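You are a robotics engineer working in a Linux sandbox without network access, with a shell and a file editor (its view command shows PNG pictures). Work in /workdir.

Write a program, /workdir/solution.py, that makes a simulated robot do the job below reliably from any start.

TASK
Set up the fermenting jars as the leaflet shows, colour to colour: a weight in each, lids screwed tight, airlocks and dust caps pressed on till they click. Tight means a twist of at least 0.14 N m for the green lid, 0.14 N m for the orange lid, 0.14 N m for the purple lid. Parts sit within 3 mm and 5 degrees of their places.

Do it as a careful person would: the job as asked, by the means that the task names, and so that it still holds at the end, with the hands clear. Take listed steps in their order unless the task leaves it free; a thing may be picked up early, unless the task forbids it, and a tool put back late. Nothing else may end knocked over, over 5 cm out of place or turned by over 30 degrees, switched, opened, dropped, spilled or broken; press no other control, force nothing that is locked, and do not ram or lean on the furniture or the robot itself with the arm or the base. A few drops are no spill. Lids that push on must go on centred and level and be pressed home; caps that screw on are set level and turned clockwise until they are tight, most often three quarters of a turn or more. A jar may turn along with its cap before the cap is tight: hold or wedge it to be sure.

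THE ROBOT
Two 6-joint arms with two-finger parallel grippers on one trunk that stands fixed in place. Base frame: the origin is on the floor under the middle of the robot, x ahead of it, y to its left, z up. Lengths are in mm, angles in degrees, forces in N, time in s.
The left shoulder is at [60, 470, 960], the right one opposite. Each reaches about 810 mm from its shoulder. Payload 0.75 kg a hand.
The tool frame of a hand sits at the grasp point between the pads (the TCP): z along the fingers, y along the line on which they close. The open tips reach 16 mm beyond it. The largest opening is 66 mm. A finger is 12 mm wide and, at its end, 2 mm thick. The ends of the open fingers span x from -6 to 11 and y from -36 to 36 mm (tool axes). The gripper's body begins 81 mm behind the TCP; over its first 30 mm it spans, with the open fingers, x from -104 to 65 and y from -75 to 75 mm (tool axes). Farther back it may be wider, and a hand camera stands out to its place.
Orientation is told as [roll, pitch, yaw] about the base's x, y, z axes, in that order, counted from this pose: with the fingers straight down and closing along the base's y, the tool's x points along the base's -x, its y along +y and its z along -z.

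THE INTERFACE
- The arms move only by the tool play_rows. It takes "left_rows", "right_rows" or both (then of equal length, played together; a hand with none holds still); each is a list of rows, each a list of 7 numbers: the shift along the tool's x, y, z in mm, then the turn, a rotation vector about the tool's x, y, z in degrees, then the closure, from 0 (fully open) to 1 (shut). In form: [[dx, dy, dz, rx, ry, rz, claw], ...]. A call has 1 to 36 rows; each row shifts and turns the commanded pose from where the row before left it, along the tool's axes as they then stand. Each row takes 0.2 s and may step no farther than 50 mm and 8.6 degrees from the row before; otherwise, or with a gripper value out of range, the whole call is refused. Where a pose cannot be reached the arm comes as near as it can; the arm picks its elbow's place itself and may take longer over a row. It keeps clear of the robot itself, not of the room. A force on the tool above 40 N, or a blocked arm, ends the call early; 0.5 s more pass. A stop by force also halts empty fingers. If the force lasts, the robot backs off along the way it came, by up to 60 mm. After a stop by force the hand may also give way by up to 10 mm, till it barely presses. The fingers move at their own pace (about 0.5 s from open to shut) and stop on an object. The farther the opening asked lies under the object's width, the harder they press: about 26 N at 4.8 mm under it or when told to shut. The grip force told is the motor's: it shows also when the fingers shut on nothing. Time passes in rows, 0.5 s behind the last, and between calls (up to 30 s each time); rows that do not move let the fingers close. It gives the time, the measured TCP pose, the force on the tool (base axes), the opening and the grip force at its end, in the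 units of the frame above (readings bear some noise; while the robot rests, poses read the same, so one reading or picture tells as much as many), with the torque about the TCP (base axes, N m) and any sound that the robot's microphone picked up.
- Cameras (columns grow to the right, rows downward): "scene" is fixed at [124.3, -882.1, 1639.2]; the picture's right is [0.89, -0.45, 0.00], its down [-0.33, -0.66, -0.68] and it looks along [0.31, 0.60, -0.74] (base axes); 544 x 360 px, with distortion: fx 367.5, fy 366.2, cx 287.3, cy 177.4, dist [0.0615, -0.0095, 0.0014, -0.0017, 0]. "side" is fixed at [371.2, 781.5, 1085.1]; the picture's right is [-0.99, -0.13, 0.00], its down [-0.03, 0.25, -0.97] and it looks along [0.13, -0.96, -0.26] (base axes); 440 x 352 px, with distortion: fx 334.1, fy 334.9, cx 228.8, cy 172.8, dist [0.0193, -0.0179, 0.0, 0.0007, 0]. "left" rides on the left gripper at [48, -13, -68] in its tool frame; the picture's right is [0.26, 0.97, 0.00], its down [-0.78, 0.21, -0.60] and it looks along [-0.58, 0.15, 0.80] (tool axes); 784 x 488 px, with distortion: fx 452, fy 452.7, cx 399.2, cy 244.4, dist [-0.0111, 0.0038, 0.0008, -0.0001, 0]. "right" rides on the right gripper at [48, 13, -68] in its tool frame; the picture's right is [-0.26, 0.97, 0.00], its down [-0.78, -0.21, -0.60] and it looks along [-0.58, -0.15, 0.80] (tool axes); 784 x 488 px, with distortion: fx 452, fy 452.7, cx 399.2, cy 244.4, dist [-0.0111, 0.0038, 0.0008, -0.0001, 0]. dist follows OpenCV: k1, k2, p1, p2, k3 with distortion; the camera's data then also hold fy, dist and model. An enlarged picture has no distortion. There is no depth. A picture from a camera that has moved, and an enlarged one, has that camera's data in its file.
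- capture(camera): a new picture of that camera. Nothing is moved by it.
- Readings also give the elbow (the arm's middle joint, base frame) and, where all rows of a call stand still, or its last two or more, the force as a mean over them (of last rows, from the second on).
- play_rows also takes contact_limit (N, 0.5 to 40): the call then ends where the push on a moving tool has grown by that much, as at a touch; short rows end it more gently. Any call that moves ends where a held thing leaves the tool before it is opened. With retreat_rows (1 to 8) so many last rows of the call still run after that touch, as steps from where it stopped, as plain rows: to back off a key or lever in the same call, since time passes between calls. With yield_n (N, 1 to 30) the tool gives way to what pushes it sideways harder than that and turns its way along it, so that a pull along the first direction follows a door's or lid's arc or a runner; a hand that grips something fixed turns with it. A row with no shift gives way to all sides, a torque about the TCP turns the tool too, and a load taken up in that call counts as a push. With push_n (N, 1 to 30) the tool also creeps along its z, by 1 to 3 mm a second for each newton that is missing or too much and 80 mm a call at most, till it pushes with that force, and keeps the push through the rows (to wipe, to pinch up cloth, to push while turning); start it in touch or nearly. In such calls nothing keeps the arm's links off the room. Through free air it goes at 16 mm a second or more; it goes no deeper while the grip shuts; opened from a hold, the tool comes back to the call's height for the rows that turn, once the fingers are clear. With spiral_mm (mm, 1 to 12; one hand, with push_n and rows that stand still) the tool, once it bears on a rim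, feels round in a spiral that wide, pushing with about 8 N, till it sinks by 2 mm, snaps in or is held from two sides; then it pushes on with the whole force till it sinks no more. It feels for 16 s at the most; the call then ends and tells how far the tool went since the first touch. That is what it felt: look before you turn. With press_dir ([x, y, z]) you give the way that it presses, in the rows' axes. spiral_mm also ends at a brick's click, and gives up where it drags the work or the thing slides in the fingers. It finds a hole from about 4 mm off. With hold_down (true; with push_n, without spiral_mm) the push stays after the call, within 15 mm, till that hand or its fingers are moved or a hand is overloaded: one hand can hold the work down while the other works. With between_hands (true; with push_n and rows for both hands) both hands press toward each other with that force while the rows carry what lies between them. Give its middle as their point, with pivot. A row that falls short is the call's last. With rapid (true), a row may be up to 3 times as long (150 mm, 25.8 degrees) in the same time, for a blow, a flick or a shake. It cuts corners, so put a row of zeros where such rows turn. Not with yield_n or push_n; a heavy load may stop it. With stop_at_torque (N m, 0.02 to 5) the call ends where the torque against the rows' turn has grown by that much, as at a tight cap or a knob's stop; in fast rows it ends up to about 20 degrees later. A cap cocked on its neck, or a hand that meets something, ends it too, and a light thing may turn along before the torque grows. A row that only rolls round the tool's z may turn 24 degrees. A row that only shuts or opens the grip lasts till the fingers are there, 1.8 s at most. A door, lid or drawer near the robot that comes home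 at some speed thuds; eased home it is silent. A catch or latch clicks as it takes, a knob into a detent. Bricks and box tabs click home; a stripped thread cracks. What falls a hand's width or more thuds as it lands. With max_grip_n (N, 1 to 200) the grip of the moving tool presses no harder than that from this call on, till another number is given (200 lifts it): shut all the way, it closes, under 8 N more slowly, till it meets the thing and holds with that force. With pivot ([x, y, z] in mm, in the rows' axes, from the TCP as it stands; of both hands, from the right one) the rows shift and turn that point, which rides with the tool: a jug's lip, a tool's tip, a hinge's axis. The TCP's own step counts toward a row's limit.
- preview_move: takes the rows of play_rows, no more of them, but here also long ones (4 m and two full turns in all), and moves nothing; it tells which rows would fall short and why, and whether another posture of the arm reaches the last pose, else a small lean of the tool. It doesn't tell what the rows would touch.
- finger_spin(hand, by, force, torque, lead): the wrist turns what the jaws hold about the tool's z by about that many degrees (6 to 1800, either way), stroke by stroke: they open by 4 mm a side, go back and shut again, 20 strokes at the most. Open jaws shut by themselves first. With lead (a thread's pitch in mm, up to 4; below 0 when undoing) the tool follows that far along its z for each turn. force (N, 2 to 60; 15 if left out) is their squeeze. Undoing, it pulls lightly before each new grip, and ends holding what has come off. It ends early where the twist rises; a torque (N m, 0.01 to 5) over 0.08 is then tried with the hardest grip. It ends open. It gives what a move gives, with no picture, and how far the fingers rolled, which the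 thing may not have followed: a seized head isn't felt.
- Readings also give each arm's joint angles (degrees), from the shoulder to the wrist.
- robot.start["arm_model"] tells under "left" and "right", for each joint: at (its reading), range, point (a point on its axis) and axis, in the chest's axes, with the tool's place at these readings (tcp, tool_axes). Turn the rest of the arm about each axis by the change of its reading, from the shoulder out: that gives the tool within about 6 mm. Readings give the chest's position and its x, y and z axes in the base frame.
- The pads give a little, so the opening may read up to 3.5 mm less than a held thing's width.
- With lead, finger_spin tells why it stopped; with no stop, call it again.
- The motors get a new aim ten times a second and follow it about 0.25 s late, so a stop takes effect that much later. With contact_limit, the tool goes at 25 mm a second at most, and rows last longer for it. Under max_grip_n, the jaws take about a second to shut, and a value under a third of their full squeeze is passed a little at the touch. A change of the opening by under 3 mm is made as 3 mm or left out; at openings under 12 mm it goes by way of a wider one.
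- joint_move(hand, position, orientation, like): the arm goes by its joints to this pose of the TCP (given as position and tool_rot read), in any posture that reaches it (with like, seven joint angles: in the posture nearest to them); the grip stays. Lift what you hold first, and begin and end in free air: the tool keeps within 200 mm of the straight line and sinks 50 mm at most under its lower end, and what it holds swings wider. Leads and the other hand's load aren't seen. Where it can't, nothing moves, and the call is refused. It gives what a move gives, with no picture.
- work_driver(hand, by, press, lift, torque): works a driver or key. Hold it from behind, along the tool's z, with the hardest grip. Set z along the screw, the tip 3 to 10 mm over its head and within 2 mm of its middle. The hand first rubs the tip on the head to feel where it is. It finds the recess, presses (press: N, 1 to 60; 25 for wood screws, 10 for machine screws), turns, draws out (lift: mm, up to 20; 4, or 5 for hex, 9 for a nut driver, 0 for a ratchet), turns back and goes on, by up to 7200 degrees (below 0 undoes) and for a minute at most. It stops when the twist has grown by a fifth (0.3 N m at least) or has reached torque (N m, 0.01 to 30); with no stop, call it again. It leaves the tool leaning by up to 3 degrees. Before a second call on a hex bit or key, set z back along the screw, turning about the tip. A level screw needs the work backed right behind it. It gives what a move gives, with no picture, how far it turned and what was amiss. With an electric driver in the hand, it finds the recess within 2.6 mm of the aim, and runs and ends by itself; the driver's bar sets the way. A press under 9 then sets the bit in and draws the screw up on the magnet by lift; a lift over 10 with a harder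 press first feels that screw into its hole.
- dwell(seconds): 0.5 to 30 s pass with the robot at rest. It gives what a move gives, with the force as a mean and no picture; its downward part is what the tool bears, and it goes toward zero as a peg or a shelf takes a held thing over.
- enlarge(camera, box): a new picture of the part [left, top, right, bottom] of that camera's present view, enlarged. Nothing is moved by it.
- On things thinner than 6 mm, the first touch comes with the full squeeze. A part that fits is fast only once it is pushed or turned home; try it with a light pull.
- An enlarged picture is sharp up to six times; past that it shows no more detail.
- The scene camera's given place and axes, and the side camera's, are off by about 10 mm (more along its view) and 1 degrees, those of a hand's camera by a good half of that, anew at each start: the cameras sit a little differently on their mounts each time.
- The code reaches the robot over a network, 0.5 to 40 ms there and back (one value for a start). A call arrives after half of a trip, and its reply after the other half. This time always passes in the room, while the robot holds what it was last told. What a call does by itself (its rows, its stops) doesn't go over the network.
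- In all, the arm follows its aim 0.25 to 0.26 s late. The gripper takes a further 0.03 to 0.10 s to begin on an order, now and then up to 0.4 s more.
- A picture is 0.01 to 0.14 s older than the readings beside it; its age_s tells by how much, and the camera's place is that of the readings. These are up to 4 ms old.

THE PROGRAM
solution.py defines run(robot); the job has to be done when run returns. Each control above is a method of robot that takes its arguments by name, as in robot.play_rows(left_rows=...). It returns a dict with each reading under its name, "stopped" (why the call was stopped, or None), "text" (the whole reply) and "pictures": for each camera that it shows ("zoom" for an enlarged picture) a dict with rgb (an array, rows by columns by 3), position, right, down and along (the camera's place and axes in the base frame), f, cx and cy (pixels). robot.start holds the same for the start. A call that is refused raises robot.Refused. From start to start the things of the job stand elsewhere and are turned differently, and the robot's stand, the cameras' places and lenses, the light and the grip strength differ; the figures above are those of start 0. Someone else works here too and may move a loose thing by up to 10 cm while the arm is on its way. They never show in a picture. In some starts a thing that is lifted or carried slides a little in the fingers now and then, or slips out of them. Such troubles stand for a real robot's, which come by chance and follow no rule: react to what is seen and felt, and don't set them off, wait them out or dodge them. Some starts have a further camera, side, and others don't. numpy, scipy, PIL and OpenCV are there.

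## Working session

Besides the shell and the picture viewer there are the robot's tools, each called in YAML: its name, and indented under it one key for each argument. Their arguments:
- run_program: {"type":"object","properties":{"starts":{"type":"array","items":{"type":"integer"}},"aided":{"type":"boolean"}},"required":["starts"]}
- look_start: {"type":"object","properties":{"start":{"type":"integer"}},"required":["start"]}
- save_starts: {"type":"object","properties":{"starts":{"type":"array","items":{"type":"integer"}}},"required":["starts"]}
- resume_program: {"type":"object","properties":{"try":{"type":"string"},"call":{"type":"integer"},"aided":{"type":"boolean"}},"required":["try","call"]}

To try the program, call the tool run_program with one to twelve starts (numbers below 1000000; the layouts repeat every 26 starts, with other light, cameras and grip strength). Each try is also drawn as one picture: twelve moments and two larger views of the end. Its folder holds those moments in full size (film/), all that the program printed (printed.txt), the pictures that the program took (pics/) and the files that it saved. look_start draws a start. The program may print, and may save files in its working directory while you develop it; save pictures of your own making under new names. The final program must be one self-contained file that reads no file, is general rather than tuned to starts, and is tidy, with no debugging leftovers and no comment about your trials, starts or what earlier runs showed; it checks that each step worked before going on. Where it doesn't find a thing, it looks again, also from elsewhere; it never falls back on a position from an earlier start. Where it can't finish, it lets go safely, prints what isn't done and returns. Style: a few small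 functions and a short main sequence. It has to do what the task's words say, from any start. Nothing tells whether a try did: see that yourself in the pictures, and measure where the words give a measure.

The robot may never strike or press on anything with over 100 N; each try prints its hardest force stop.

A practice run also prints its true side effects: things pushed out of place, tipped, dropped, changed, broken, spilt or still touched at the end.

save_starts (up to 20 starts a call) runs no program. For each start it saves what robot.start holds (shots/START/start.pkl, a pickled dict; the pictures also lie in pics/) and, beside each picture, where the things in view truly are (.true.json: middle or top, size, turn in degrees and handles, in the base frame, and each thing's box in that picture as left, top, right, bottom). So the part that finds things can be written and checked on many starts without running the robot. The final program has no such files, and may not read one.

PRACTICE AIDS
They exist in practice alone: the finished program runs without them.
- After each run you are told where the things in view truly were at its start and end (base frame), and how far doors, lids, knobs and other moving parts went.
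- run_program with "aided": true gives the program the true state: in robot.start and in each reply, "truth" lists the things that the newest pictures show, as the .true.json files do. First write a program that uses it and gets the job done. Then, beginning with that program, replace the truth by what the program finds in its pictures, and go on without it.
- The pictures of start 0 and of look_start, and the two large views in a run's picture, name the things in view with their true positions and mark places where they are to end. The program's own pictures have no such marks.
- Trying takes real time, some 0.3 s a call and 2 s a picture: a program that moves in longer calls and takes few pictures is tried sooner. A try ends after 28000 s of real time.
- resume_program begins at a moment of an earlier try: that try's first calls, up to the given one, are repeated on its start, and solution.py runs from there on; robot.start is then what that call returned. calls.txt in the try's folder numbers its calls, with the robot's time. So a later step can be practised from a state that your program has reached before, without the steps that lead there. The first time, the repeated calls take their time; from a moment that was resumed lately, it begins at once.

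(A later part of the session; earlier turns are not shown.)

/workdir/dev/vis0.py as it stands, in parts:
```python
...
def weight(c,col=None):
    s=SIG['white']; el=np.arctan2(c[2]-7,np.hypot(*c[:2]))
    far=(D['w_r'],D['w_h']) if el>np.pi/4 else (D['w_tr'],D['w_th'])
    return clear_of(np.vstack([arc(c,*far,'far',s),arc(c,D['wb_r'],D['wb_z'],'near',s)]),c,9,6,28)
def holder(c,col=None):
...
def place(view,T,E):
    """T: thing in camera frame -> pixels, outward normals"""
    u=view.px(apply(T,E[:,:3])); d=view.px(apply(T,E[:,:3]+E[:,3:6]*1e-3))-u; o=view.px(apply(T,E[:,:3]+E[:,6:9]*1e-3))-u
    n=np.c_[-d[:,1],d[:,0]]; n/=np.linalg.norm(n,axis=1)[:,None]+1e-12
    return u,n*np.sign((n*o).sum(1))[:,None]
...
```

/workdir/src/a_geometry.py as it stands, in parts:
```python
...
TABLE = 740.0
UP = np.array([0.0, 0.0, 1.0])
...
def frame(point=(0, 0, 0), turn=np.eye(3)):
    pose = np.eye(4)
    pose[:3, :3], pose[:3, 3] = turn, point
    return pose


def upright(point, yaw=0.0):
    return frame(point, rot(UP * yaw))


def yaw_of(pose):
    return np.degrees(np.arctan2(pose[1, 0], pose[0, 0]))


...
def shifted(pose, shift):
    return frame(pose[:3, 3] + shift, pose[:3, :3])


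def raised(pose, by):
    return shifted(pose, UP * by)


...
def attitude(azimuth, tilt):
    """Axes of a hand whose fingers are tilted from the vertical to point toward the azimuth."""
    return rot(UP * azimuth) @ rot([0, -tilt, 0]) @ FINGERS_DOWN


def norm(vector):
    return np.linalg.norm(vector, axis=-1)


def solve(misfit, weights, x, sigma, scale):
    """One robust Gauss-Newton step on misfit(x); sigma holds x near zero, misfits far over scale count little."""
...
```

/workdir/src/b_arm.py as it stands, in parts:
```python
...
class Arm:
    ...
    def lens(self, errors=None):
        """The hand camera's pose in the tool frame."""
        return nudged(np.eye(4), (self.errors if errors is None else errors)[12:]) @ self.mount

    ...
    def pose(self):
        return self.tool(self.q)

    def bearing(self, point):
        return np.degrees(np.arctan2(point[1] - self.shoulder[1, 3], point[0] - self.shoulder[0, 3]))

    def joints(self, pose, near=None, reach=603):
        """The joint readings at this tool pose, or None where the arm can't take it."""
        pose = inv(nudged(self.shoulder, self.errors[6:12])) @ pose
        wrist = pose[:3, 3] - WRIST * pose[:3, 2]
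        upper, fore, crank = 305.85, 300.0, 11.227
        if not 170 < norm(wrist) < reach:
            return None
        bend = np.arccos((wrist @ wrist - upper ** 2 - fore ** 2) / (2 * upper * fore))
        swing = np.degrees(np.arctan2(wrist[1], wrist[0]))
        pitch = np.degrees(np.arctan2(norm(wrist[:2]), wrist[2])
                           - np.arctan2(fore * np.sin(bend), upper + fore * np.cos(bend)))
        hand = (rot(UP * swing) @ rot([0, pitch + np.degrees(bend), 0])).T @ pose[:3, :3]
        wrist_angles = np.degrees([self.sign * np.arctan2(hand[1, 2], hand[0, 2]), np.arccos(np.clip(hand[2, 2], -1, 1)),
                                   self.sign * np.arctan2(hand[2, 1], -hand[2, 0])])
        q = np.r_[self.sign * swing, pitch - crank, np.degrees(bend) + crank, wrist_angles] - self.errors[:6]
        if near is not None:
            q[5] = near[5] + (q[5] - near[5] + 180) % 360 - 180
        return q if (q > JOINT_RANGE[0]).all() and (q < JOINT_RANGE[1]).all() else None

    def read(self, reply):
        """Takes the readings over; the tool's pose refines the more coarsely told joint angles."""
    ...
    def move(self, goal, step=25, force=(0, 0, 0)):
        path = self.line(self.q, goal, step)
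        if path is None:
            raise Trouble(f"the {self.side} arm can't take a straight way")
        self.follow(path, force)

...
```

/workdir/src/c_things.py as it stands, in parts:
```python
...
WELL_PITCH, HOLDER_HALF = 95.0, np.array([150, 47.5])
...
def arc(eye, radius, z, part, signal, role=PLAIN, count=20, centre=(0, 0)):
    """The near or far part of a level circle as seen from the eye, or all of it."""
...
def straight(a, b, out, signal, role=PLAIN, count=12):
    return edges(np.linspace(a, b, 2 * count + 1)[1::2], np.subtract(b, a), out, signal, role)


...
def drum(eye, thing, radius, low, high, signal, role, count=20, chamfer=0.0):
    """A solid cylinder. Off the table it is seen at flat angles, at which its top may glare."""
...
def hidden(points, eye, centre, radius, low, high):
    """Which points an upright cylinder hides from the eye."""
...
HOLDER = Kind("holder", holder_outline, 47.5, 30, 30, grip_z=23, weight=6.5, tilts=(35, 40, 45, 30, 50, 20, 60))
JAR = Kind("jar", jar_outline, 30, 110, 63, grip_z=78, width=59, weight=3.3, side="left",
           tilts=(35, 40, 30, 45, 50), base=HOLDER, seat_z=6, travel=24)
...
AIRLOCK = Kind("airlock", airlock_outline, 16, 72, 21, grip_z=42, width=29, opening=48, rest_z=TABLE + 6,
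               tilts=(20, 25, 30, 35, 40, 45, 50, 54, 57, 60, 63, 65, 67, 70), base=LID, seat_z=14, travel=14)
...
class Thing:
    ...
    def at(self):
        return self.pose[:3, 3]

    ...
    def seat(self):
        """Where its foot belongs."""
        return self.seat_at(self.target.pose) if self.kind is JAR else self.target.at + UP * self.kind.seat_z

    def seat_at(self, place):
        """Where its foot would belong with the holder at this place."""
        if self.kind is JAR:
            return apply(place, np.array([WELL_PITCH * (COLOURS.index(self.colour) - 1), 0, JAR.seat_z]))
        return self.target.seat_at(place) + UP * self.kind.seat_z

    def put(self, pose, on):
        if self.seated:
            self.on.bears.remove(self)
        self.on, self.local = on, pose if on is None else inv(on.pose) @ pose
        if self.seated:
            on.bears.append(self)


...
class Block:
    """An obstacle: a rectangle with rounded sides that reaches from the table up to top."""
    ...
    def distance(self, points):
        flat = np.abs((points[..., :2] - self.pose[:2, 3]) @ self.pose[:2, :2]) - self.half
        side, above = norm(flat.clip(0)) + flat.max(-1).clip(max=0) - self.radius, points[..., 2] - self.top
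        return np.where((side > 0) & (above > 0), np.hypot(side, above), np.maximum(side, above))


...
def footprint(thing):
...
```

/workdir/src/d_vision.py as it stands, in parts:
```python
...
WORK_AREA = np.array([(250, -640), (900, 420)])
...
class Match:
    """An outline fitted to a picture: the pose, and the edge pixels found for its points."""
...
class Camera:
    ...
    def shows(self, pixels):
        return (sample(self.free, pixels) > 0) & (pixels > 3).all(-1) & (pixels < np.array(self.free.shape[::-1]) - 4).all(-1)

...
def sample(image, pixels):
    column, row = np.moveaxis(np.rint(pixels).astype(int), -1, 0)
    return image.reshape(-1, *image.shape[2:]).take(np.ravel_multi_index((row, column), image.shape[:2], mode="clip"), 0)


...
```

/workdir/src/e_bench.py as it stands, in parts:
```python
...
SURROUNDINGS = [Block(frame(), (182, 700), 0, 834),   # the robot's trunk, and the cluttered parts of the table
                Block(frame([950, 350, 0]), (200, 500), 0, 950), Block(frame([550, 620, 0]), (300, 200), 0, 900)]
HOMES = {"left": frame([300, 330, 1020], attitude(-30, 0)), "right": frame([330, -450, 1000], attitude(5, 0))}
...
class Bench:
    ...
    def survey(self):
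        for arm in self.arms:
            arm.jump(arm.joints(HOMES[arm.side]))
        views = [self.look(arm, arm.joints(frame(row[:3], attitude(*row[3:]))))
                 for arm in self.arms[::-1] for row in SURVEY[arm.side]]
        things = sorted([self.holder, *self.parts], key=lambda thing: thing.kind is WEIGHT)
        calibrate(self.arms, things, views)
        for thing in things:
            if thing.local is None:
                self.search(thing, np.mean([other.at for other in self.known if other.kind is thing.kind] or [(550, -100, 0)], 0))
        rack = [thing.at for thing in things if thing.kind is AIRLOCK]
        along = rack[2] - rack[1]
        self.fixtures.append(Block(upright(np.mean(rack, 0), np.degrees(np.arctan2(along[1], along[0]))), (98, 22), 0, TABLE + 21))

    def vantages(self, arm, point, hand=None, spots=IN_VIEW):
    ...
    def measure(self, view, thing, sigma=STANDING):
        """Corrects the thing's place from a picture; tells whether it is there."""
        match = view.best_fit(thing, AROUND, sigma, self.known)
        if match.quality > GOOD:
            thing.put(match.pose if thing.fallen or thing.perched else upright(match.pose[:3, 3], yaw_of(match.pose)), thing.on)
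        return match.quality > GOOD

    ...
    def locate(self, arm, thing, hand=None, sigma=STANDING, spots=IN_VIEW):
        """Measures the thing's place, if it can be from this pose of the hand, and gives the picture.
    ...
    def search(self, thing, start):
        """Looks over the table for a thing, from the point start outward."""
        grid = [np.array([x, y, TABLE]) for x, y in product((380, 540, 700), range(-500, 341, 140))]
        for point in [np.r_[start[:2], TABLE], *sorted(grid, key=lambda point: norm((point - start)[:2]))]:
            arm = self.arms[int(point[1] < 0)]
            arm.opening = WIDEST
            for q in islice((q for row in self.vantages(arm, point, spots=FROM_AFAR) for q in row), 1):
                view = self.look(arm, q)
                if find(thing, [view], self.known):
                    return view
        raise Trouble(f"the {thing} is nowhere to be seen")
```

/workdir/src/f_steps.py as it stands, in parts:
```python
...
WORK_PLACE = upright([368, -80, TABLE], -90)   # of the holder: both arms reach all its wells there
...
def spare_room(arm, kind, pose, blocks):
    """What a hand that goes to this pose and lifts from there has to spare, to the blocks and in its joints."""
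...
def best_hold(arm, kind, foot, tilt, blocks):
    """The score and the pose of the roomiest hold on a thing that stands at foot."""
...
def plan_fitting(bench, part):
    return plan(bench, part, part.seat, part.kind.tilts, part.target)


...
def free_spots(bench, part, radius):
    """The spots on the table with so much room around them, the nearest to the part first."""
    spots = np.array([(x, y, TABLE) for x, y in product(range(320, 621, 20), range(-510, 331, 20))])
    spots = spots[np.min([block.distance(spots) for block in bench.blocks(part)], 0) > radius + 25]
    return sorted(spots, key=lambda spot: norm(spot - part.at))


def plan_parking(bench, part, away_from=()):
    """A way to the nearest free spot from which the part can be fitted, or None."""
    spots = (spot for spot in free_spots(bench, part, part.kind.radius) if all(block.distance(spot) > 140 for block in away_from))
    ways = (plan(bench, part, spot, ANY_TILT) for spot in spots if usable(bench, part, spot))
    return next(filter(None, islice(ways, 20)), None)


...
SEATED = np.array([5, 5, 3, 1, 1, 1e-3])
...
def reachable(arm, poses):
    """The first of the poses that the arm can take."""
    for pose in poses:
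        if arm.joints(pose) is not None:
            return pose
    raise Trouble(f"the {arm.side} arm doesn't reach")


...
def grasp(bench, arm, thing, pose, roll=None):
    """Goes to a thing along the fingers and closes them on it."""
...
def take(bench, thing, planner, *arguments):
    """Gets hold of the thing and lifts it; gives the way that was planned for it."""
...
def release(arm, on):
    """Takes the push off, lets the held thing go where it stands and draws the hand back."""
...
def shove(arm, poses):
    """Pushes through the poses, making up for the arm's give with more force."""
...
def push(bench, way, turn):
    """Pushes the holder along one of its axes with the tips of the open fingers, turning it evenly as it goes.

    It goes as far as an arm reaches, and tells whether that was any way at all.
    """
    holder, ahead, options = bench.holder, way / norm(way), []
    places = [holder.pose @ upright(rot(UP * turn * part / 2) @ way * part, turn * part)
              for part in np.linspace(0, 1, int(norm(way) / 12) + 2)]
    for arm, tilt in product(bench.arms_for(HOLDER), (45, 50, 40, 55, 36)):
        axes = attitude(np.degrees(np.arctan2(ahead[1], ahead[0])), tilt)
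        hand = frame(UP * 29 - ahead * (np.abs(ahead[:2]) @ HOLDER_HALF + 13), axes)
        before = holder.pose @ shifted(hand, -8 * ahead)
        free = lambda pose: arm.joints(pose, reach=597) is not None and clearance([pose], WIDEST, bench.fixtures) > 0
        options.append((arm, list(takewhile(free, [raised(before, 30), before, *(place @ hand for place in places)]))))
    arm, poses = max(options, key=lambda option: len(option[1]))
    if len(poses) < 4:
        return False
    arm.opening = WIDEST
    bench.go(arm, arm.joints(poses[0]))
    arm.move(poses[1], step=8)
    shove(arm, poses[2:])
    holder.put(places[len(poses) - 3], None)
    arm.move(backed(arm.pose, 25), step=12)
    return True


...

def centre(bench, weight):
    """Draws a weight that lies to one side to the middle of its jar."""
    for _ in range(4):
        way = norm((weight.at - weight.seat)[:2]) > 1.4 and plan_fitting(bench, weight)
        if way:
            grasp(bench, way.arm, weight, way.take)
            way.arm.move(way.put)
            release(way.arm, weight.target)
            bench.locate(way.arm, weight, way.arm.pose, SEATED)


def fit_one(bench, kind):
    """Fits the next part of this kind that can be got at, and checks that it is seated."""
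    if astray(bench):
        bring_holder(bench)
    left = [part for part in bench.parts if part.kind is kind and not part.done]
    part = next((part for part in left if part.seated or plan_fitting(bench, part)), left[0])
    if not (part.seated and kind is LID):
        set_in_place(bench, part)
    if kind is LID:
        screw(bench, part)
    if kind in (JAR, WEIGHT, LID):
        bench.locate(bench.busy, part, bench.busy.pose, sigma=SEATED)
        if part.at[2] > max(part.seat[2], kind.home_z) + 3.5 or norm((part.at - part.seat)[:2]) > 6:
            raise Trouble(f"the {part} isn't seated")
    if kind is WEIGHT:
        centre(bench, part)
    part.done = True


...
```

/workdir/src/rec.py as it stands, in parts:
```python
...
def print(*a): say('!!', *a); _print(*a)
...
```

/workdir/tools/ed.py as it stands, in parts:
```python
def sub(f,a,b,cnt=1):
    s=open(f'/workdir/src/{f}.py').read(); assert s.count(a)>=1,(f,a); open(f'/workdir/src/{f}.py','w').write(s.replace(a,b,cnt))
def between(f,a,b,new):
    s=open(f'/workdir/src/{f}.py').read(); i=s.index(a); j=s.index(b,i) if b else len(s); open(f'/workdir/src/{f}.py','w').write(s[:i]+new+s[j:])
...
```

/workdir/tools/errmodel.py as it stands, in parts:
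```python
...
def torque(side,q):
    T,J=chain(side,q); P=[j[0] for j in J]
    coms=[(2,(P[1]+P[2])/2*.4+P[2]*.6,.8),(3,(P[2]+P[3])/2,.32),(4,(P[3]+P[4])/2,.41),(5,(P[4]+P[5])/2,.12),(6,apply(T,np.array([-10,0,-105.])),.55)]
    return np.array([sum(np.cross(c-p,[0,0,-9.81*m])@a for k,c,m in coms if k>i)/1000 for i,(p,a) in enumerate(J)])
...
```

View /workdir/tmp/top.png

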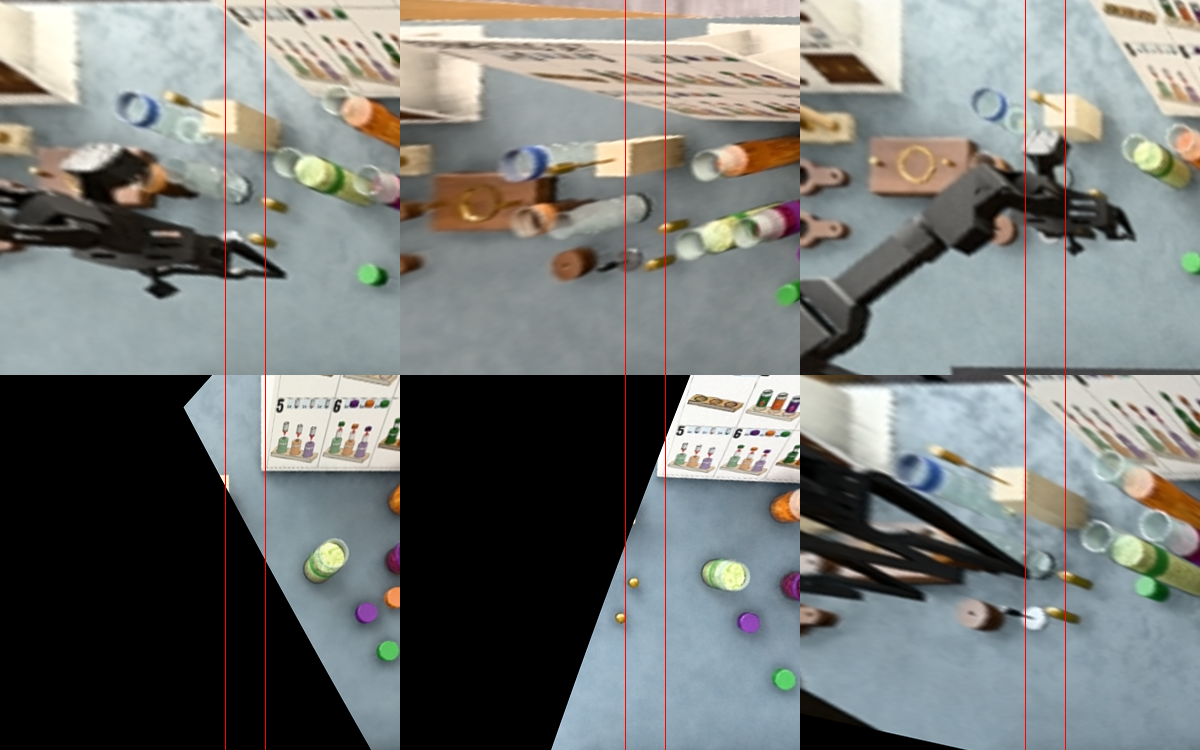

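```bash
cd /workdir; cp -r src bak/src_031; python3 - <<'EOF'
import sys; sys.path.insert(0,'tools')
from ed import *
between(F,'def centre(bench, weight):','def fit_one(','''def centre(bench, weight):
    """Draws a weight that lies to one side to the middle of its jar, going by pictures that show them both."""
    for _ in range(6):
        view = bench.locate(bench.busy, weight, bench.busy.pose, SEATED)
        bench.measure(view, weight.target)
        bench.measure(view, weight, SEATED)
        way = norm((weight.at - weight.seat)[:2]) > 1 and plan_fitting(bench, weight)
        if not way:
            return
        grasp(bench, way.arm, weight, way.take)
        way.arm.move(way.put)
        release(way.arm, weight.target)


''')
sub(E,'Block(frame([550, 620, 0]), (300, 200), 0, 900)','Block(frame([625, 620, 0]), (225, 200), 0, 900)')
EOF
cat tools/ed.py; grep -n -A16 'def centre' src/f_steps.py; awk 'length>120' src/[a-g]_*.py | wc -l; sed -n 175,310p src/d_vision.py
```

```text
def sub(f,a,b,cnt=1):
    s=open(f'/workdir/src/{f}.py').read(); assert s.count(a)>=1,(f,a); open(f'/workdir/src/{f}.py','w').write(s.replace(a,b,cnt))
def between(f,a,b,new):
    s=open(f'/workdir/src/{f}.py').read(); i=s.index(a); j=s.index(b,i) if b else len(s); open(f'/workdir/src/{f}.py','w').write(s[:i]+new+s[j:])
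A,B,C,D,E,F,G='a_geometry b_arm c_things d_vision e_bench f_steps g_main'.split()
442:def centre(bench, weight):
443-    """Draws a weight that lies to one side to the middle of its jar, going by pictures that show them both."""
444-    for _ in range(6):
445-        view = bench.locate(bench.busy, weight, bench.busy.pose, SEATED)
446-        bench.measure(view, weight.target)
447-        bench.measure(view, weight, SEATED)
448-        way = norm((weight.at - weight.seat)[:2]) > 1 and plan_fitting(bench, weight)
449-        if not way:
450-            return
451-        grasp(bench, way.arm, weight, way.take)
452-        way.arm.move(way.put)
453-        release(way.arm, weight.target)
454-
455-
456-def fit_one(bench, kind):
457-    """Fits the next part of this kind that can be got at, and checks that it is seated."""
458-    if astray(bench):
44
        tried, matches = [], []
        for score, pose in sorted((self.best_near(thing, guess) for guess in guesses), key=lambda peak: -peak[0]):
            new = all(norm(pose[:3, 3] - other) > 12 for other in tried)
            if score > 0.35 and len(tried) < 5 and new and apart(pose[:3, 3], thing.kind.radius - 10):
                tried.append(pose[:3, 3])
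                match = self.fit(thing, pose, sigma, reaches=(12, 8, 5, 3, 2))
                level = abs(match.pose[2, 3] - pose[2, 3]) < sigma[2] + 2
                sure = match.quality > (0.88 if thing.kind is HOLDER else GOOD)
                if sure and level and self.visible(thing, match.pose, ())[1] > enough(thing):
                    matches.append(match)
        return sorted(matches, key=lambda match: -match.quality)


def enough(thing):
    """The share of a thing's outline that has to be in view to go by it."""
    return 0.3 if thing.kind is HOLDER else 0.55


def fit_mount(arm, views):
    """Finds where the camera truly sits on the hand from the open fingers' outline in its pictures."""
    view, outline = View(arm, np.mean([view.rgb for view in views], axis=0)), fingers_outline(views[0].gap)
    shifts = np.mgrid[-18:19:1.5, -13.5:14:1.5, -24:25:1.5].reshape(3, -1).T
    slopes = np.stack(np.gradient(cv2.GaussianBlur(view.rgb.mean(2), (0, 0), 5), axis=(1, 0)), -1)
    slopes = sample(slopes, view.pixels(inv(arm.mount), outline[:, :3] - shifts[:, None]))
    scores = np.tanh((slopes * view.project(arm.pose, outline)[1]).sum(2) / 3).sum(1)
    fits = []
    for shift in shifts[np.argsort(-scores)[:12]]:
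        step = np.r_[shift, 0, 0, 0]
        for reach in (14, 7, 3, 2):
            match = Match(None, 0.0, outline[:, :3], *view.find_edges(view.pose @ inv(nudged(arm.mount, step)), outline, reach))
            misfit = lambda x: view.misfit(inv(nudged(arm.mount, x)), match)
            step = solve(misfit, match.weights, step, [7, 7, 8, 0.6, 0.6, 0.6], reach / 3)
        fits.append((match.weights @ np.exp(-misfit(step) ** 2), step))
    arm.mount = nudged(arm.mount, max(fits, key=lambda fit: fit[0])[1])
    for view in views:
        Camera.__init__(view, arm, view.q, view.gap)


ARM_ERRORS = np.r_[1.5, 1, 1, 3, 3, 3, 5, 5, 5, 0.5, 0.5, 0.5, 0.4, 0.3, 0.3, 0.4, 0.4, 0.4]


def adjust(arms, sightings, scales):
    """Fits the arms' errors and the things' places to all sightings (view, thing, match) at once."""
    things = list(dict.fromkeys(thing for _, thing, _ in sightings))
    views = list(dict.fromkeys(view for view, _, _ in sightings))
    weights = np.concatenate([match.weights / 3 for _, _, match in sightings])
    sigma = np.r_[ARM_ERRORS, ARM_ERRORS, np.ravel([(50, 50, 5 if thing.kind is HOLDER else 1e-3) for thing in things])]

    def unpack(x):
        steps = x[36:].reshape(-1, 3)
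        return (dict(zip(arms, x[:36].reshape(2, 18))),
                {thing: nudged(thing.pose, np.r_[step[:2], 0, 0, 0, step[2]]) for thing, step in zip(things, steps)})

    def misfit(x):
        errors, poses = unpack(x)
        to_camera = {view: inv(view.arm.tool(view.q, errors[view.arm]) @ view.arm.lens(errors[view.arm])) for view in views}
        return np.concatenate([view.misfit(to_camera[view] @ poses[thing], match) for view, thing, match in sightings])

    x = np.r_[arms[0].errors, arms[1].errors, np.zeros(3 * len(things))]
    for scale in scales:
        x = solve(misfit, weights, x, sigma, scale)
    errors, poses = unpack(x)
    for arm in arms:
        arm.errors = errors[arm]
    for thing in things:
        thing.put(poses[thing], None)
    for view in views:
        view.pose = view.arm.tool(view.q) @ view.arm.lens()


def sightings_of(things, views, others):
    """All good fits of the things, at their known places, in the views."""
    in_view = [(view, thing) for view, thing in product(views, things)
               if norm(view.pose[:3, 3] - thing.at) < 480 and view.visible(thing, thing.pose, others)[1] > enough(thing)]
    fits = [(view, thing, view.fit(thing, thing.pose, STANDING, others)) for view, thing in in_view]
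    return [fit for fit in fits if fit[2].quality > GOOD], len(fits)


def stack(thing, **changes):
    """Copies of the thing, so changed, and of all that rests on it."""
    copy = replace(thing, **changes)
    return [copy] + [above for part in thing.bears for above in stack(part, on=copy)]


def find(thing, views, others):
    """Puts the thing where the views agree best that it stands with all it bears; tells whether there is such a place."""
    best, tried, ways = 0.0, [], [thing]
    others = [other for other in others if other is not thing and not (thing.bears and other.seated)]
    if thing.kind is JAR and thing.local is not None:   # it may have fallen over
        ways = [replace(thing, local=pose) for pose in (upright(thing.at), lying(thing.at, 0))]
    elif thing.kind is HOLDER and thing.local is not None and not thing.bears:
        ways = [replace(thing, local=upright([*thing.at[:2], z], yaw_of(thing.pose))) for z in (TABLE, TABLE + 10)]
    for view in views:
        poses = [match.pose for way in ways for match in view.detect(way, STANDING, others)]
        if thing.bears:   # one well looks much like the next
            poses = [pose @ frame([n * WELL_PITCH, 0, 0]) for pose in poses for n in (0, -1, 1)]
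        for pose in poses:
            if all(norm(pose[:3, 3] - spot) > 10 for spot in tried):
                tried.append(pose[:3, 3])
                group = stack(thing, on=None, local=pose)
                good, count = sightings_of(group, views, others + group[1:])
                support = sum(fit[2].quality for fit in good) - 0.4 * count - 0.7 * bool(thing.bears)
                if support > best:
                    best = support
                    thing.put(pose, None)
        if best > 1:
            break
    return best > 0


def calibrate(arms, things, views):
    """Finds the things and the arms' errors: roughly from the plainest things, then finely from all."""
    for arm in arms:
        fit_mount(arm, [view for view in views if view.arm is arm])
    sightings = []
    for thing in things:
        if thing.kind in (LID, CAP) or (thing.kind is JAR and thing.colour != "orange"):
            seen = [(view, thing, match) for view in views for match in view.detect(thing, ROUGHLY_THERE)[:1]]
            if seen:
                spots = np.array([match.pose[:2, 3] for _, _, match in seen])
                support = (norm(spots - spots[:, None]) < 70) @ [(match.quality - GOOD) ** 2 for _, _, match in seen]
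                thing.put(frame([*spots[support.argmax()], TABLE]), None)
                sightings += [fit for fit, spot in zip(seen, spots) if norm(spot - thing.at[:2]) < 70]
    adjust(arms, sightings, (100, 40, 20, 10, 5, 3))
    for thing in things:
        known = [other for other in things if other.local is not None]
        if thing.local is None or not sightings_of([thing], views, known)[0]:
            thing.local = None
            find(thing, views, known)
    known = [thing for thing in things if thing.local is not None]
    adjust(arms, sightings_of(known, views, known)[0], (8, 4, 2, 1.5))
```

```bash
cd /workdir; cp -r src tmp/src_before_reflow; awk 'length>120{print FILENAME":"FNR": "length": "$0}' src/[a-g]_*.py | cut -c5-; which black autopep8 pyflakes flake8 2>/dev/null; python3 -c "import pyflakes" 
```

```text
b_arm.py:13: 131:                    [(16, (-2.4, 7.4), (0, 2.1)), (-14, (-13, 13.6), (3, 15)), (-28, (-18, 19), (4, 19)), (-42, (-24, 29), (5, 27)),
b_arm.py:25: 121:         camera_axes = [[-0.256 * sign, 0.9667, 0], [-0.7757, -0.2055 * sign, -0.5967], [-0.5768, -0.1527 * sign, 0.8024]]
b_arm.py:75: 121:         wrist_angles = np.degrees([self.sign * np.arctan2(hand[1, 2], hand[0, 2]), np.arccos(np.clip(hand[2, 2], -1, 1)),
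b_arm.py:99: 127:         levers = [sum((centre - at[joint]) * weight for link, centre, weight in weights if link > joint) for joint in range(6)]
b_arm.py:131: 123:         rows = [[*difference(inv(a) @ b, np.eye(4)).tolist(), 1 - self.opening / WIDEST] for a, b in zip(poses, poses[1:])]
b_arm.py:193: 125:         """Rolls the shut hand slowly clockwise; tells whether the twist, net of the wrist's friction, reached the torque."""
c_things.py:26: 128:     low, high = {"near": (0.12 - half, half - 0.12), "far": (half + 0.12, 2 * np.pi - half - 0.12), "all": (0, 2 * np.pi)}[part]
c_things.py:42: 125:     return np.vstack([straight(out * radius + UP * low, out * radius + UP * high, out, signal, role, count) for out in outs])
c_things.py:64: 124:     parts = [arc(eye, 37.3, 30, "all", RINGS[colour], FAINT if colour == "orange" else PLAIN, 14, (WELL_PITCH * (n - 1), 0))
c_things.py:83: 128:             arc(eye, 26.6, 82, "far" if eye[2] > 82 else "near", food, PLAIN if norm(eye) < 300 or thing.fallen else FAINT, 14)]
c_things.py:108: 122:     return np.vstack([rim[~hidden(rim[:, :3], eye, 0, 13, 16, 29.5)], drum(eye, thing, 11.3, 16.2, 28, -tint, PLAIN, 14)])
c_things.py:249: 132:     leans = [(0, 0, 26), (0, 0, 18), (0, 4, 11), (0, -4, 11)] + [(roll, 0, 0.8 * abs(roll)) for roll in (-27, -19, -11, 11, 19, 27)]
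c_things.py:250: 132:     return [upright([holder.at[0] + ahead, holder.at[1], TABLE + z], yaw_of(holder.pose) + turn) @ frame(turn=rot([roll, pitch, 0]))
d_vision.py:47: 126:         return (sample(self.free, pixels) > 0) & (pixels > 3).all(-1) & (pixels < np.array(self.free.shape[::-1]) - 4).all(-1)
d_vision.py:64: 123:             if other not in (thing, thing.on) and other.kind is not HOLDER and not (thing.kind is HOLDER and other.seated):
d_vision.py:66: 121:                 seen &= ~hidden(points, eye, foot[:2], other.kind.radius + 1.5, foot[2], foot[2] + other.kind.height + 1)
d_vision.py:73: 121:     return image.reshape(-1, *image.shape[2:]).take(np.ravel_multi_index((row, column), image.shape[:2], mode="clip"), 0)
d_vision.py:79: 124:     masks = {colour: (hue > low) & (hue < high) & (saturation > 0.2) & (value > 25) for colour, (low, high) in HUES.items()}
d_vision.py:123: 131:             step = solve(lambda x: self.misfit(to_camera @ moved(x), match), match.weights / 4 / zoom ** 2, step, sigma, reach / 3)
d_vision.py:143: 121:         rays = np.column_stack([(columns - self.lens["cx"]) / self.lens["f"], (rows - self.lens["cy"]) / self.lens["fy"],
d_vision.py:158: 126:         scores = np.clip(-np.einsum("spcd,pcd->sp", sample(self.slopes, pixels / 2), mixes) / 3, -0.5, 1) * self.shows(pixels)
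d_vision.py:204: 128:             match = Match(None, 0.0, outline[:, :3], *view.find_edges(view.pose @ inv(nudged(arm.mount, step)), outline, reach))
d_vision.py:230: 124:         to_camera = {view: inv(view.arm.tool(view.q, errors[view.arm]) @ view.arm.lens(errors[view.arm])) for view in views}
d_vision.py:248: 121:                if norm(view.pose[:3, 3] - thing.at) < 480 and view.visible(thing, thing.pose, others)[1] > enough(thing)]
d_vision.py:260: 122:     """Puts the thing where the views agree best that it stands with all it bears; tells whether there is such a place."""
e_bench.py:100: 130:                 self.search(thing, np.mean([other.at for other in self.known if other.kind is thing.kind] or [(550, -100, 0)], 0))
e_bench.py:103: 131:         self.fixtures.append(Block(upright(np.mean(rack, 0), np.degrees(np.arctan2(along[1], along[0]))), (98, 22), 0, TABLE + 21))
e_bench.py:109: 125:         rows += [facing(attitude(arm.bearing(point) + turn, tilt)) for turn in (0, -40, 40, -80, 80) for tilt in (15, 0, 30)]
e_bench.py:118: 128:             thing.put(match.pose if thing.fallen or thing.perched else upright(match.pose[:3, 3], yaw_of(match.pose)), thing.on)
e_bench.py:139: 124:         left = [part for part in self.parts if part in self.known and part.on is None and norm((part.at - point)[:2]) < 300]
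f_steps.py:24: 121:     """The tool pose for holding a thing; an airlock that is barely in reach is held higher up, nearer the fingertips."""
f_steps.py:25: 123:     axes, (higher, nearer) = attitude(azimuth, tilt), (kind is AIRLOCK) * np.clip([tilt - 40, (tilt - 61) / 3], 0, [22, 3])
f_steps.py:80: 125:     blocks = bench.fixtures + [holder, jars] + [footprint(other) for other in bench.parts if other.kind.home_z > kind.home_z]
f_steps.py:82: 123:         best_hold(arm, kind, foot, tilt, blocks)[0] > 3 and best_hold(arm, kind, part.seat_at(WORK_PLACE), tilt, [])[0] > 3
f_steps.py:95: 130:     spots = (spot for spot in free_spots(bench, part, part.kind.radius) if all(block.distance(spot) > 140 for block in away_from))
f_steps.py:117: 127:               for spot in free_spots(bench, jar, JAR.height / 2)[::4] for arm, tilt, take in takes for turn in (180, 140, 220)]
f_steps.py:128: 125:         if all(spare_room(arm, HOLDER, pose, bench.blocks(holder)) > 3 and arm.joints(raised(pose, CARRY_HEIGHT)) is not None
f_steps.py:179: 129:     centred = upright(thing.at + across * (across @ (arm.pose[:3, 3] - thing.at)), np.degrees(np.arctan2(-across[0], across[1])))
f_steps.py:187: 122:         if part.on is None and part is not thing and place.distance(part.at) < 110 and plan_parking(bench, part, [place]):
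f_steps.py:222: 130:     return raised(reachable(arm, [frame(foot + UP * headroom - axes @ arm.held.local[:3, 3], axes) for axes in turns]), -headroom)
f_steps.py:236: 122:     """Lowers the held thing into its seat at foot, trying round about if it catches; gives the tool pose for the seat."""
f_steps.py:382: 129:     swept = lambda route: [nudged(a, difference(b, a) * part) for a, b in zip(route, route[1:]) for part in np.linspace(0, 1, 9)]
f_steps.py:403: 132:         shove(arm, [shifted(way.take, (shift + play) * part) for part in [*np.linspace(0, 1, int(norm(shift) / 12) + 3)[1:], 1, 1]])
g_main.py:12: 122:         print("Not done:", ", ".join([str(part) for part in bench.parts if not part.done] + ["holder back in its place"]))Traceback (most recent call last):
  File "<string>", line 1, in <module>
    import pyflakes
ModuleNotFoundError: No module named 'pyflakes'
```

```bash
cd /workdir; cat > tmp/reflow.py <<'EOF'
import ast,glob,sys
sys.path.insert(0,'tools')
from ed import *
def tree():
    t=ast.parse(''.join(open(f).read() for f in sorted(glob.glob('/workdir/src/[a-g]_*.py'))))
    for n in ast.walk(t):
        if isinstance(n,(ast.FunctionDef,ast.ClassDef,ast.Module)) and ast.get_docstring(n): n.body=n.body[1:]
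    return ast.dump(t)
before=tree()
def wrap(f,anchor,brk):
    p=f'/workdir/src/{f}.py'; s=open(p).read(); assert s.count(anchor)==1,(f,anchor,s.count(anchor))
    ls=s.rfind('\n',0,s.index(anchor))+1; i=s.index(brk,ls); assert '\n' not in s[ls:i],(anchor,brk)
    depth=0
    for j in range(i-1,-1,-1):
        if s[j] in ')]}': depth+=1
        elif s[j] in '([{':
            if depth==0: break
            depth-=1
    col=j-s.rfind('\n',0,j)
    open(p,'w').write(s[:i].rstrip(' ')+'\n'+' '*col+s[i:])
sub(B,""" (-28, (-18, 19), (4, 19)), (-42, (-24, 29), (5, 27)),
                    (-55,""",""" (-28, (-18, 19), (4, 19)),
                    (-42, (-24, 29), (5, 27)), (-55,""")
wrap(B,'camera_axes = [[','[-0.5768')
wrap(B,'wrist_angles = np','np.arccos(np.clip(hand')
wrap(B,'levers = [sum(','for joint in range(6)')
wrap(B,'rows = [[*difference','for a, b in')
sub(B,"tells whether the twist, net of the wrist's friction, reached the torque.","tells whether the twist, net of friction, reached the torque.")
wrap(C,'low, high = {"near"','"all"')
wrap(C,'np.vstack([straight(out * radius','for out in outs')
wrap(C,'parts = [arc(eye, 37.3','(WELL_PITCH')
wrap(C,'arc(eye, 26.6, 82, "far" if','PLAIN if norm(eye)')
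wrap(C,'np.vstack([rim[~hidden','drum(eye, thing, 11.3')
wrap(C,'leans = [(0, 0, 26)','for roll in')
wrap(C,'return [upright([holder.at[0]','@ frame(turn')
wrap(D,'(sample(self.free, pixels) > 0)','- 4).all') if 0 else None
wrap(D,'seen &= ~hidden(points','foot[2], foot[2] +')
wrap(D,'masks = {colour:','for colour, (low')
wrap(D,'step = solve(lambda x: self.misfit','step, sigma, reach')
sub(D,'''(columns - self.lens["cx"]) / self.lens["f"], (rows - self.lens["cy"]) / self.lens["fy"],
                                np.ones''','''(columns - self.lens["cx"]) / self.lens["f"],
                                (rows - self.lens["cy"]) / self.lens["fy"], np.ones''')
wrap(D,'match = Match(None, 0.0, outline[:, :3], *view.find','*view.find_edges')
wrap(D,'to_camera = {view:','for view in views}')
wrap(D,'if norm(view.pose[:3, 3] - thing.at) < 480','and view.visible')
sub(D,'Puts the thing where the views agree best that it stands with all it bears; tells whether there is such a place.','Puts the thing where the views agree best that it stands with all it bears; tells whether it is found.')
wrap(E,'rows += [facing(','for turn in (0, -40')
wrap(E,'left = [part for part in self.parts if part in self.known','if part in self.known')
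sub(F,'The tool pose for holding a thing; an airlock that is barely in reach is held higher up, nearer the fingertips.','The tool pose for holding a thing; an airlock barely in reach is held higher up, nearer the fingertips.')
wrap(F,'best_hold(arm, kind, foot, tilt, blocks)[0] > 3 and','and best_hold') if 0 else None
wrap(F,'spots = (spot for spot in free_spots','if all(block')
wrap(F,'for spot in free_spots(bench, jar, JAR.height / 2)','for turn in (180')
wrap(F,'if all(spare_room(arm, HOLDER','and arm.joints(raised')
wrap(F,'centred = upright(','np.degrees(np.arctan2(-across')
sub(F,'Lowers the held thing into its seat at foot, trying round about if it catches; gives the tool pose for the seat.','Lowers the held thing into its seat at foot, trying round about if it catches; gives the tool pose there.')
wrap(F,'swept = lambda route','for a, b in zip')
wrap(F,'shove(arm, [shifted(way.take','for part in [*')
assert tree()==before
EOF
python3 tmp/reflow.py; awk 'length>120{print FILENAME":"FNR": "length": "$0}' src/[a-g]_*.py | cut -c5-
```

```text
d_vision.py:47: 126:         return (sample(self.free, pixels) > 0) & (pixels > 3).all(-1) & (pixels < np.array(self.free.shape[::-1]) - 4).all(-1)
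d_vision.py:64: 123:             if other not in (thing, thing.on) and other.kind is not HOLDER and not (thing.kind is HOLDER and other.seated):
d_vision.py:74: 121:     return image.reshape(-1, *image.shape[2:]).take(np.ravel_multi_index((row, column), image.shape[:2], mode="clip"), 0)
d_vision.py:161: 126:         scores = np.clip(-np.einsum("spcd,pcd->sp", sample(self.slopes, pixels / 2), mixes) / 3, -0.5, 1) * self.shows(pixels)
e_bench.py:100: 130:                 self.search(thing, np.mean([other.at for other in self.known if other.kind is thing.kind] or [(550, -100, 0)], 0))
e_bench.py:103: 131:         self.fixtures.append(Block(upright(np.mean(rack, 0), np.degrees(np.arctan2(along[1], along[0]))), (98, 22), 0, TABLE + 21))
e_bench.py:119: 128:             thing.put(match.pose if thing.fallen or thing.perched else upright(match.pose[:3, 3], yaw_of(match.pose)), thing.on)
f_steps.py:25: 123:     axes, (higher, nearer) = attitude(azimuth, tilt), (kind is AIRLOCK) * np.clip([tilt - 40, (tilt - 61) / 3], 0, [22, 3])
f_steps.py:80: 125:     blocks = bench.fixtures + [holder, jars] + [footprint(other) for other in bench.parts if other.kind.home_z > kind.home_z]
f_steps.py:82: 123:         best_hold(arm, kind, foot, tilt, blocks)[0] > 3 and best_hold(arm, kind, part.seat_at(WORK_PLACE), tilt, [])[0] > 3
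f_steps.py:191: 122:         if part.on is None and part is not thing and place.distance(part.at) < 110 and plan_parking(bench, part, [place]):
f_steps.py:226: 130:     return raised(reachable(arm, [frame(foot + UP * headroom - axes @ arm.held.local[:3, 3], axes) for axes in turns]), -headroom)
g_main.py:12: 122:         print("Not done:", ", ".join([str(part) for part in bench.parts if not part.done] + ["holder back in its place"]))
```

```bash
cd /workdir; python3 - <<'EOF'
import sys; sys.path.insert(0,'tools')
from ed import *
sub(D,'''        return (sample(self.free, pixels) > 0) & (pixels > 3).all(-1) & (pixels < np.array(self.free.shape[::-1]) - 4).all(-1)
''','''        inside = (pixels > 3) & (pixels < np.array(self.free.shape[::-1]) - 4)
        return (sample(self.free, pixels) > 0) & inside.all(-1)
''')
sub(D,'''            if other not in (thing, thing.on) and other.kind is not HOLDER and not (thing.kind is HOLDER and other.seated):
''','''            allowed_for = other.kind is HOLDER or (thing.kind is HOLDER and other.seated)   # in the outline itself
            if other not in (thing, thing.on) and not allowed_for:
''')
sub(D,'''    return image.reshape(-1, *image.shape[2:]).take(np.ravel_multi_index((row, column), image.shape[:2], mode="clip"), 0)
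''','''    index = np.ravel_multi_index((row, column), image.shape[:2], mode="clip")
    return image.reshape(-1, *image.shape[2:]).take(index, 0)
''')
sub(D,'''        scores = np.clip(-np.einsum("spcd,pcd->sp", sample(self.slopes, pixels / 2), mixes) / 3, -0.5, 1) * self.shows(pixels)
''','''        drops = -np.einsum("spcd,pcd->sp", sample(self.slopes, pixels / 2), mixes)
        scores = np.clip(drops / 3, -0.5, 1) * self.shows(pixels)
''')
sub(E,'''                self.search(thing, np.mean([other.at for other in self.known if other.kind is thing.kind] or [(550, -100, 0)], 0))
''','''                alike = [other.at for other in self.known if other.kind is thing.kind]
                self.search(thing, np.mean(alike, 0) if alike else np.mean(WORK_AREA, 0))
''')
sub(E,'''        along = rack[2] - rack[1]
        self.fixtures.append(Block(upright(np.mean(rack, 0), np.degrees(np.arctan2(along[1], along[0]))), (98, 22), 0, TABLE + 21))
''','''        self.fixtures.append(Block(upright(np.mean(rack, 0), azimuth_of(rack[2] - rack[1])), (98, 22), 0, TABLE + 21))
''')
sub(E,'''            thing.put(match.pose if thing.fallen or thing.perched else upright(match.pose[:3, 3], yaw_of(match.pose)), thing.on)
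''','''            level = upright(match.pose[:3, 3], yaw_of(match.pose))
            thing.put(match.pose if thing.fallen or thing.perched else level, thing.on)
''')
sub(A,'''def yaw_of(pose):
    return np.degrees(np.arctan2(pose[1, 0], pose[0, 0]))
''','''def azimuth_of(vector):
    return np.degrees(np.arctan2(vector[1], vector[0]))


def yaw_of(pose):
    return azimuth_of(pose[:, 0])
''')
sub(B,'return np.degrees(np.arctan2(point[1] - self.shoulder[1, 3], point[0] - self.shoulder[0, 3]))','return azimuth_of(point[:2] - self.shoulder[:2, 3])')
sub(B,'swing = np.degrees(np.arctan2(wrist[1], wrist[0]))','swing = azimuth_of(wrist)')
sub(F,'axes = attitude(np.degrees(np.arctan2(ahead[1], ahead[0])), tilt)','axes = attitude(azimuth_of(ahead), tilt)')
sub(F,'''    centred = upright(thing.at + across * (across @ (arm.pose[:3, 3] - thing.at)),
                      np.degrees(np.arctan2(-across[0], across[1])))
''','''    centred = upright(thing.at + across * (across @ (arm.pose[:3, 3] - thing.at)), azimuth_of(across) - 90)
''')
sub(F,'''    axes, (higher, nearer) = attitude(azimuth, tilt), (kind is AIRLOCK) * np.clip([tilt - 40, (tilt - 61) / 3], 0, [22, 3])
''','''    higher, nearer = (kind is AIRLOCK) * np.clip([tilt - 40, (tilt - 61) / 3], 0, [22, 3])
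    axes = attitude(azimuth, tilt)
''')
sub(F,'''    blocks = bench.fixtures + [holder, jars] + [footprint(other) for other in bench.parts if other.kind.home_z > kind.home_z]
    return holder.distance(foot) > kind.radius + 12 and any(
        best_hold(arm, kind, foot, tilt, blocks)[0] > 3 and best_hold(arm, kind, part.seat_at(WORK_PLACE), tilt, [])[0] > 3
''','''    later = [footprint(other) for other in bench.parts if other.kind.home_z > kind.home_z]
    blocks, seat = bench.fixtures + [holder, jars] + later, part.seat_at(WORK_PLACE)
    return holder.distance(foot) > kind.radius + 12 and any(
        best_hold(arm, kind, foot, tilt, blocks)[0] > 3 and best_hold(arm, kind, seat, tilt, [])[0] > 3
''')
sub(F,'''        if part.on is None and part is not thing and place.distance(part.at) < 110 and plan_parking(bench, part, [place]):
''','''        near = part.on is None and part is not thing and place.distance(part.at) < 110
        if near and plan_parking(bench, part, [place]):
''')
sub(F,'''    return raised(reachable(arm, [frame(foot + UP * headroom - axes @ arm.held.local[:3, 3], axes) for axes in turns]), -headroom)
''','''    above = [frame(foot + UP * headroom - axes @ arm.held.local[:3, 3], axes) for axes in turns]
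    return raised(reachable(arm, above), -headroom)
''')
sub(G,'''        print("Not done:", ", ".join([str(part) for part in bench.parts if not part.done] + ["holder back in its place"]))
''','''        left = [str(part) for part in bench.parts if not part.done]
        print("Not done:", ", ".join(left + ["holder back in its place"]))
''')
EOF
awk 'length>120{print FILENAME":"FNR": "length": "$0}' src/[a-g]_*.py | cut -c5-; grep -n 'arctan2' src/[a-g]_*.py | cut -c1-150; cat tools/simall.sh; sed -n 1,80p tools/sim.py
```

```text
src/a_geometry.py:42:    return np.degrees(np.arctan2(vector[1], vector[0]))
src/b_arm.py:73:        pitch = np.degrees(np.arctan2(norm(wrist[:2]), wrist[2])
src/b_arm.py:74:                           - np.arctan2(fore * np.sin(bend), upper + fore * np.cos(bend)))
src/b_arm.py:76:        wrist_angles = np.degrees([self.sign * np.arctan2(hand[1, 2], hand[0, 2]),
src/b_arm.py:78:                                   self.sign * np.arctan2(hand[2, 1], -hand[2, 0])])
src/c_things.py:29:    angles = np.arctan2(toward[1], toward[0]) + low + (high - low) * (np.arange(count) + 0.5) / max(count, 1)
src/c_things.py:41:    angles = np.arctan2(eye[1], eye[0]) + np.arccos(min(radius / norm(eye[:2]), 1)) * np.array([-1, 1])
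cd /workdir; (python3 tools/sim.py $(seq 0 12) > tmp/a.txt 2>&1 &  python3 tools/sim.py $(seq 13 25) > tmp/b.txt 2>&1; wait); cat tmp/a.txt tmp/b.txt
# kinematic dry run of the whole program on the true layouts: no robot, no vision
import sys,types,time,pickle,copy; sys.path.insert(0,'/workdir/tools')
import os; os.environ['SRC']='a_geometry b_arm c_things d_vision e_bench f_steps'
exec(open('/workdir/tools/offl.py').read())
from layouts import layout
START=pickle.load(open('/workdir/shots/0/start.pkl','rb'))
EV=[]; ST=dict(calls=0,rows=0,pics=0); VERB=os.environ.get('V')
def follow(s,path,force=(0,0,0),rest=2):
    assert all(q is not None for q in path); ST['calls']+=1; ST['rows']+=len(path)+rest
    if len(path): s.q=np.array(path[-1])
    if s.opening: s.gap=s.opening
    s.twist=0.3 if s.q[5]>-100 and force[2]<-10 else 0
    if force[2]<-10: s.heard='snap'
def jump(s,q): s.q=q
NEAR=[None]
def grip(s,o): s.opening=o; s.gap=o if o else NEAR[0].kind.width; ST['calls']+=1
Arm.follow,Arm.jump,Arm.grip,Arm.wring=follow,jump,grip,lambda s,t:True
_grasp=grasp
def desc(arm,pose): return f"{arm.side[0]} t{np.degrees(np.arccos(np.clip(-pose[2,2],-1,1))):.0f} a{(np.degrees(np.arctan2(-pose[0,1],-pose[1,1]))*-1+180-arm.bearing(pose[:3,3])+180)%360-180:.0f}"
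def grasp(bench,arm,thing,pose,roll=None):
    NEAR[0]=thing; _grasp(bench,arm,thing,pose,roll)
    if arm.side!=thing.kind.side: EV.append(f'{thing} by {arm.side}')
    if VERB: print('  grasp',thing,thing.at,desc(arm,pose),arm.q.round())
_release=release
def release(arm,on):
    if VERB: print('    release',arm.held.at,desc(arm,arm.pose),arm.q.round())
    _release(arm,on)
class View(Camera):
    def __init__(s,arm): super().__init__(arm,arm.q,arm.gap); ST['pics']+=1
    def fit(s,thing,guess,sigma,others=(),reaches=None):
        if VERB: print('     see',thing,round(s.visible(thing,guess,others)[1],2),desc(s.arm,s.arm.pose),round(norm(s.pose[:3,3]-guess[:3,3])))
        return Match(guess,1.)
    def best_fit(s,thing,shifts,sigma,others=()): return s.fit(thing,thing.pose,sigma,others)
_park=park
def park(bench,part,*k):
    a=part.at; _park(bench,part,*k); EV.append(f'park {part.colour[0]}{part.kind.name[0]} {norm(part.at-a):.0f}')
def setup(i,jit=None):
    b=Bench(types.SimpleNamespace(start=START)); T=[true_thing(t) for t in layout(i)]
    for th in [b.holder]+b.parts:
        t=next(t for t in T if t.kind is th.kind and (t.colour==th.colour or t.kind is HOLDER)); T.remove(t); th.local=t.local
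    for a in b.arms: a.q=a.joints(HOMES[a.side]); a.gap=66
    rack=[t.at for t in b.parts if t.kind is AIRLOCK]; al=rack[2]-rack[1]
    b.fixtures.append(Block(upright(np.mean(rack,0),np.degrees(np.arctan2(al[1],al[0]))),(98,22),0,761)); return b
def dry(i):
    b=setup(i); EV.clear(); ST.update(calls=0,rows=0,pics=0); t0=time.time(); place=b.holder.pose; w='?'
    try:
        w='bring'; bring_holder(b); EV.append(f'holder w{HOLDER.width} {b.busy.side}')
        for p in b.parts: w=f'fit {p}'; fit_one(b,p.kind)
        w='slide'; slide_back(b); b.withdraw(); res='ok'
    except Exception as e:
        res=f'FAIL {w}: {e!r}'
        if VERB: raise
    print(i,res,f'{time.time()-t0:.0f}s',ST,EV,flush=True)
if __name__=='__main__':
    for i in (map(int,sys.argv[1:]) if sys.argv[1:] else range(26)): dry(i)
```

```bash
cd /workdir; python3 - <<'EOF'
import sys; sys.path.insert(0,'tools')
from ed import *
sub(E,'key=lambda point: norm((point - start)[:2]))]:','key=lambda point: norm(point[:2] - start[:2]))]:')
EOF
grep -n -A12 'def search' src/e_bench.py; timeout 570 bash tools/simall.sh | cut -c1-60
```

```text
151:    def search(self, thing, start):
152-        """Looks over the table for a thing, from the point start outward."""
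153-        grid = [np.array([x, y, TABLE]) for x, y in product((380, 540, 700), range(-500, 341, 140))]
154-        for point in [np.r_[start[:2], TABLE], *sorted(grid, key=lambda point: norm(point[:2] - start[:2]))]:
155-            arm = self.arms[int(point[1] < 0)]
156-            arm.opening = WIDEST
157-            for q in islice((q for row in self.vantages(arm, point, spots=FROM_AFAR) for q in row), 1):
158-                view = self.look(arm, q)
159-                if find(thing, [view], self.known):
160-                    return view
161-        raise Trouble(f"the {thing} is nowhere to be seen")
0 ok 15s {'calls': 327, 'rows': 2724, 'pics': 72} ['park ww 
1 ok 13s {'calls': 346, 'rows': 2743, 'pics': 76} ['park ww 
2 ok 14s {'calls': 325, 'rows': 2675, 'pics': 72} ['park pd 
3 ok 16s {'calls': 337, 'rows': 2718, 'pics': 74} ['park ww 
4 ok 14s {'calls': 339, 'rows': 2692, 'pics': 75} ['park ww 
5 ok 21s {'calls': 320, 'rows': 2619, 'pics': 72} ['park ww 
6 ok 20s {'calls': 341, 'rows': 2808, 'pics': 72} ['park pl 
7 ok 17s {'calls': 333, 'rows': 2844, 'pics': 75} ['park ww 
8 ok 13s {'calls': 328, 'rows': 2727, 'pics': 72} ['park ww 
9 ok 16s {'calls': 312, 'rows': 2649, 'pics': 70} ['park pl 
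10 ok 15s {'calls': 305, 'rows': 2614, 'pics': 69} ['park ww
11 ok 26s {'calls': 342, 'rows': 2758, 'pics': 74} ['park ww
12 ok 19s {'calls': 301, 'rows': 2543, 'pics': 69} ['park ww
13 ok 14s {'calls': 334, 'rows': 2658, 'pics': 73} ['park ww
14 ok 14s {'calls': 311, 'rows': 2525, 'pics': 71} ['park ww
15 ok 17s {'calls': 339, 'rows': 2827, 'pics': 74} ['park ww
16 ok 18s {'calls': 354, 'rows': 2894, 'pics': 77} ['park ww
17 ok 14s {'calls': 342, 'rows': 2782, 'pics': 74} ['park ww
18 ok 17s {'calls': 338, 'rows': 2739, 'pics': 74} ['park ww
19 ok 21s {'calls': 323, 'rows': 2712, 'pics': 73} ['park ww
20 ok 15s {'calls': 331, 'rows': 2679, 'pics': 73} ['park ww
21 ok 15s {'calls': 322, 'rows': 2720, 'pics': 73} ['park pd
22 ok 17s {'calls': 339, 'rows': 2763, 'pics': 74} ['park ww
23 ok 20s {'calls': 326, 'rows': 2711, 'pics': 72} ['park ww
24 ok 23s {'calls': 339, 'rows': 2707, 'pics': 75} ['park ww
25 ok 24s {'calls': 358, 'rows': 2814, 'pics': 78} ['park ww
```

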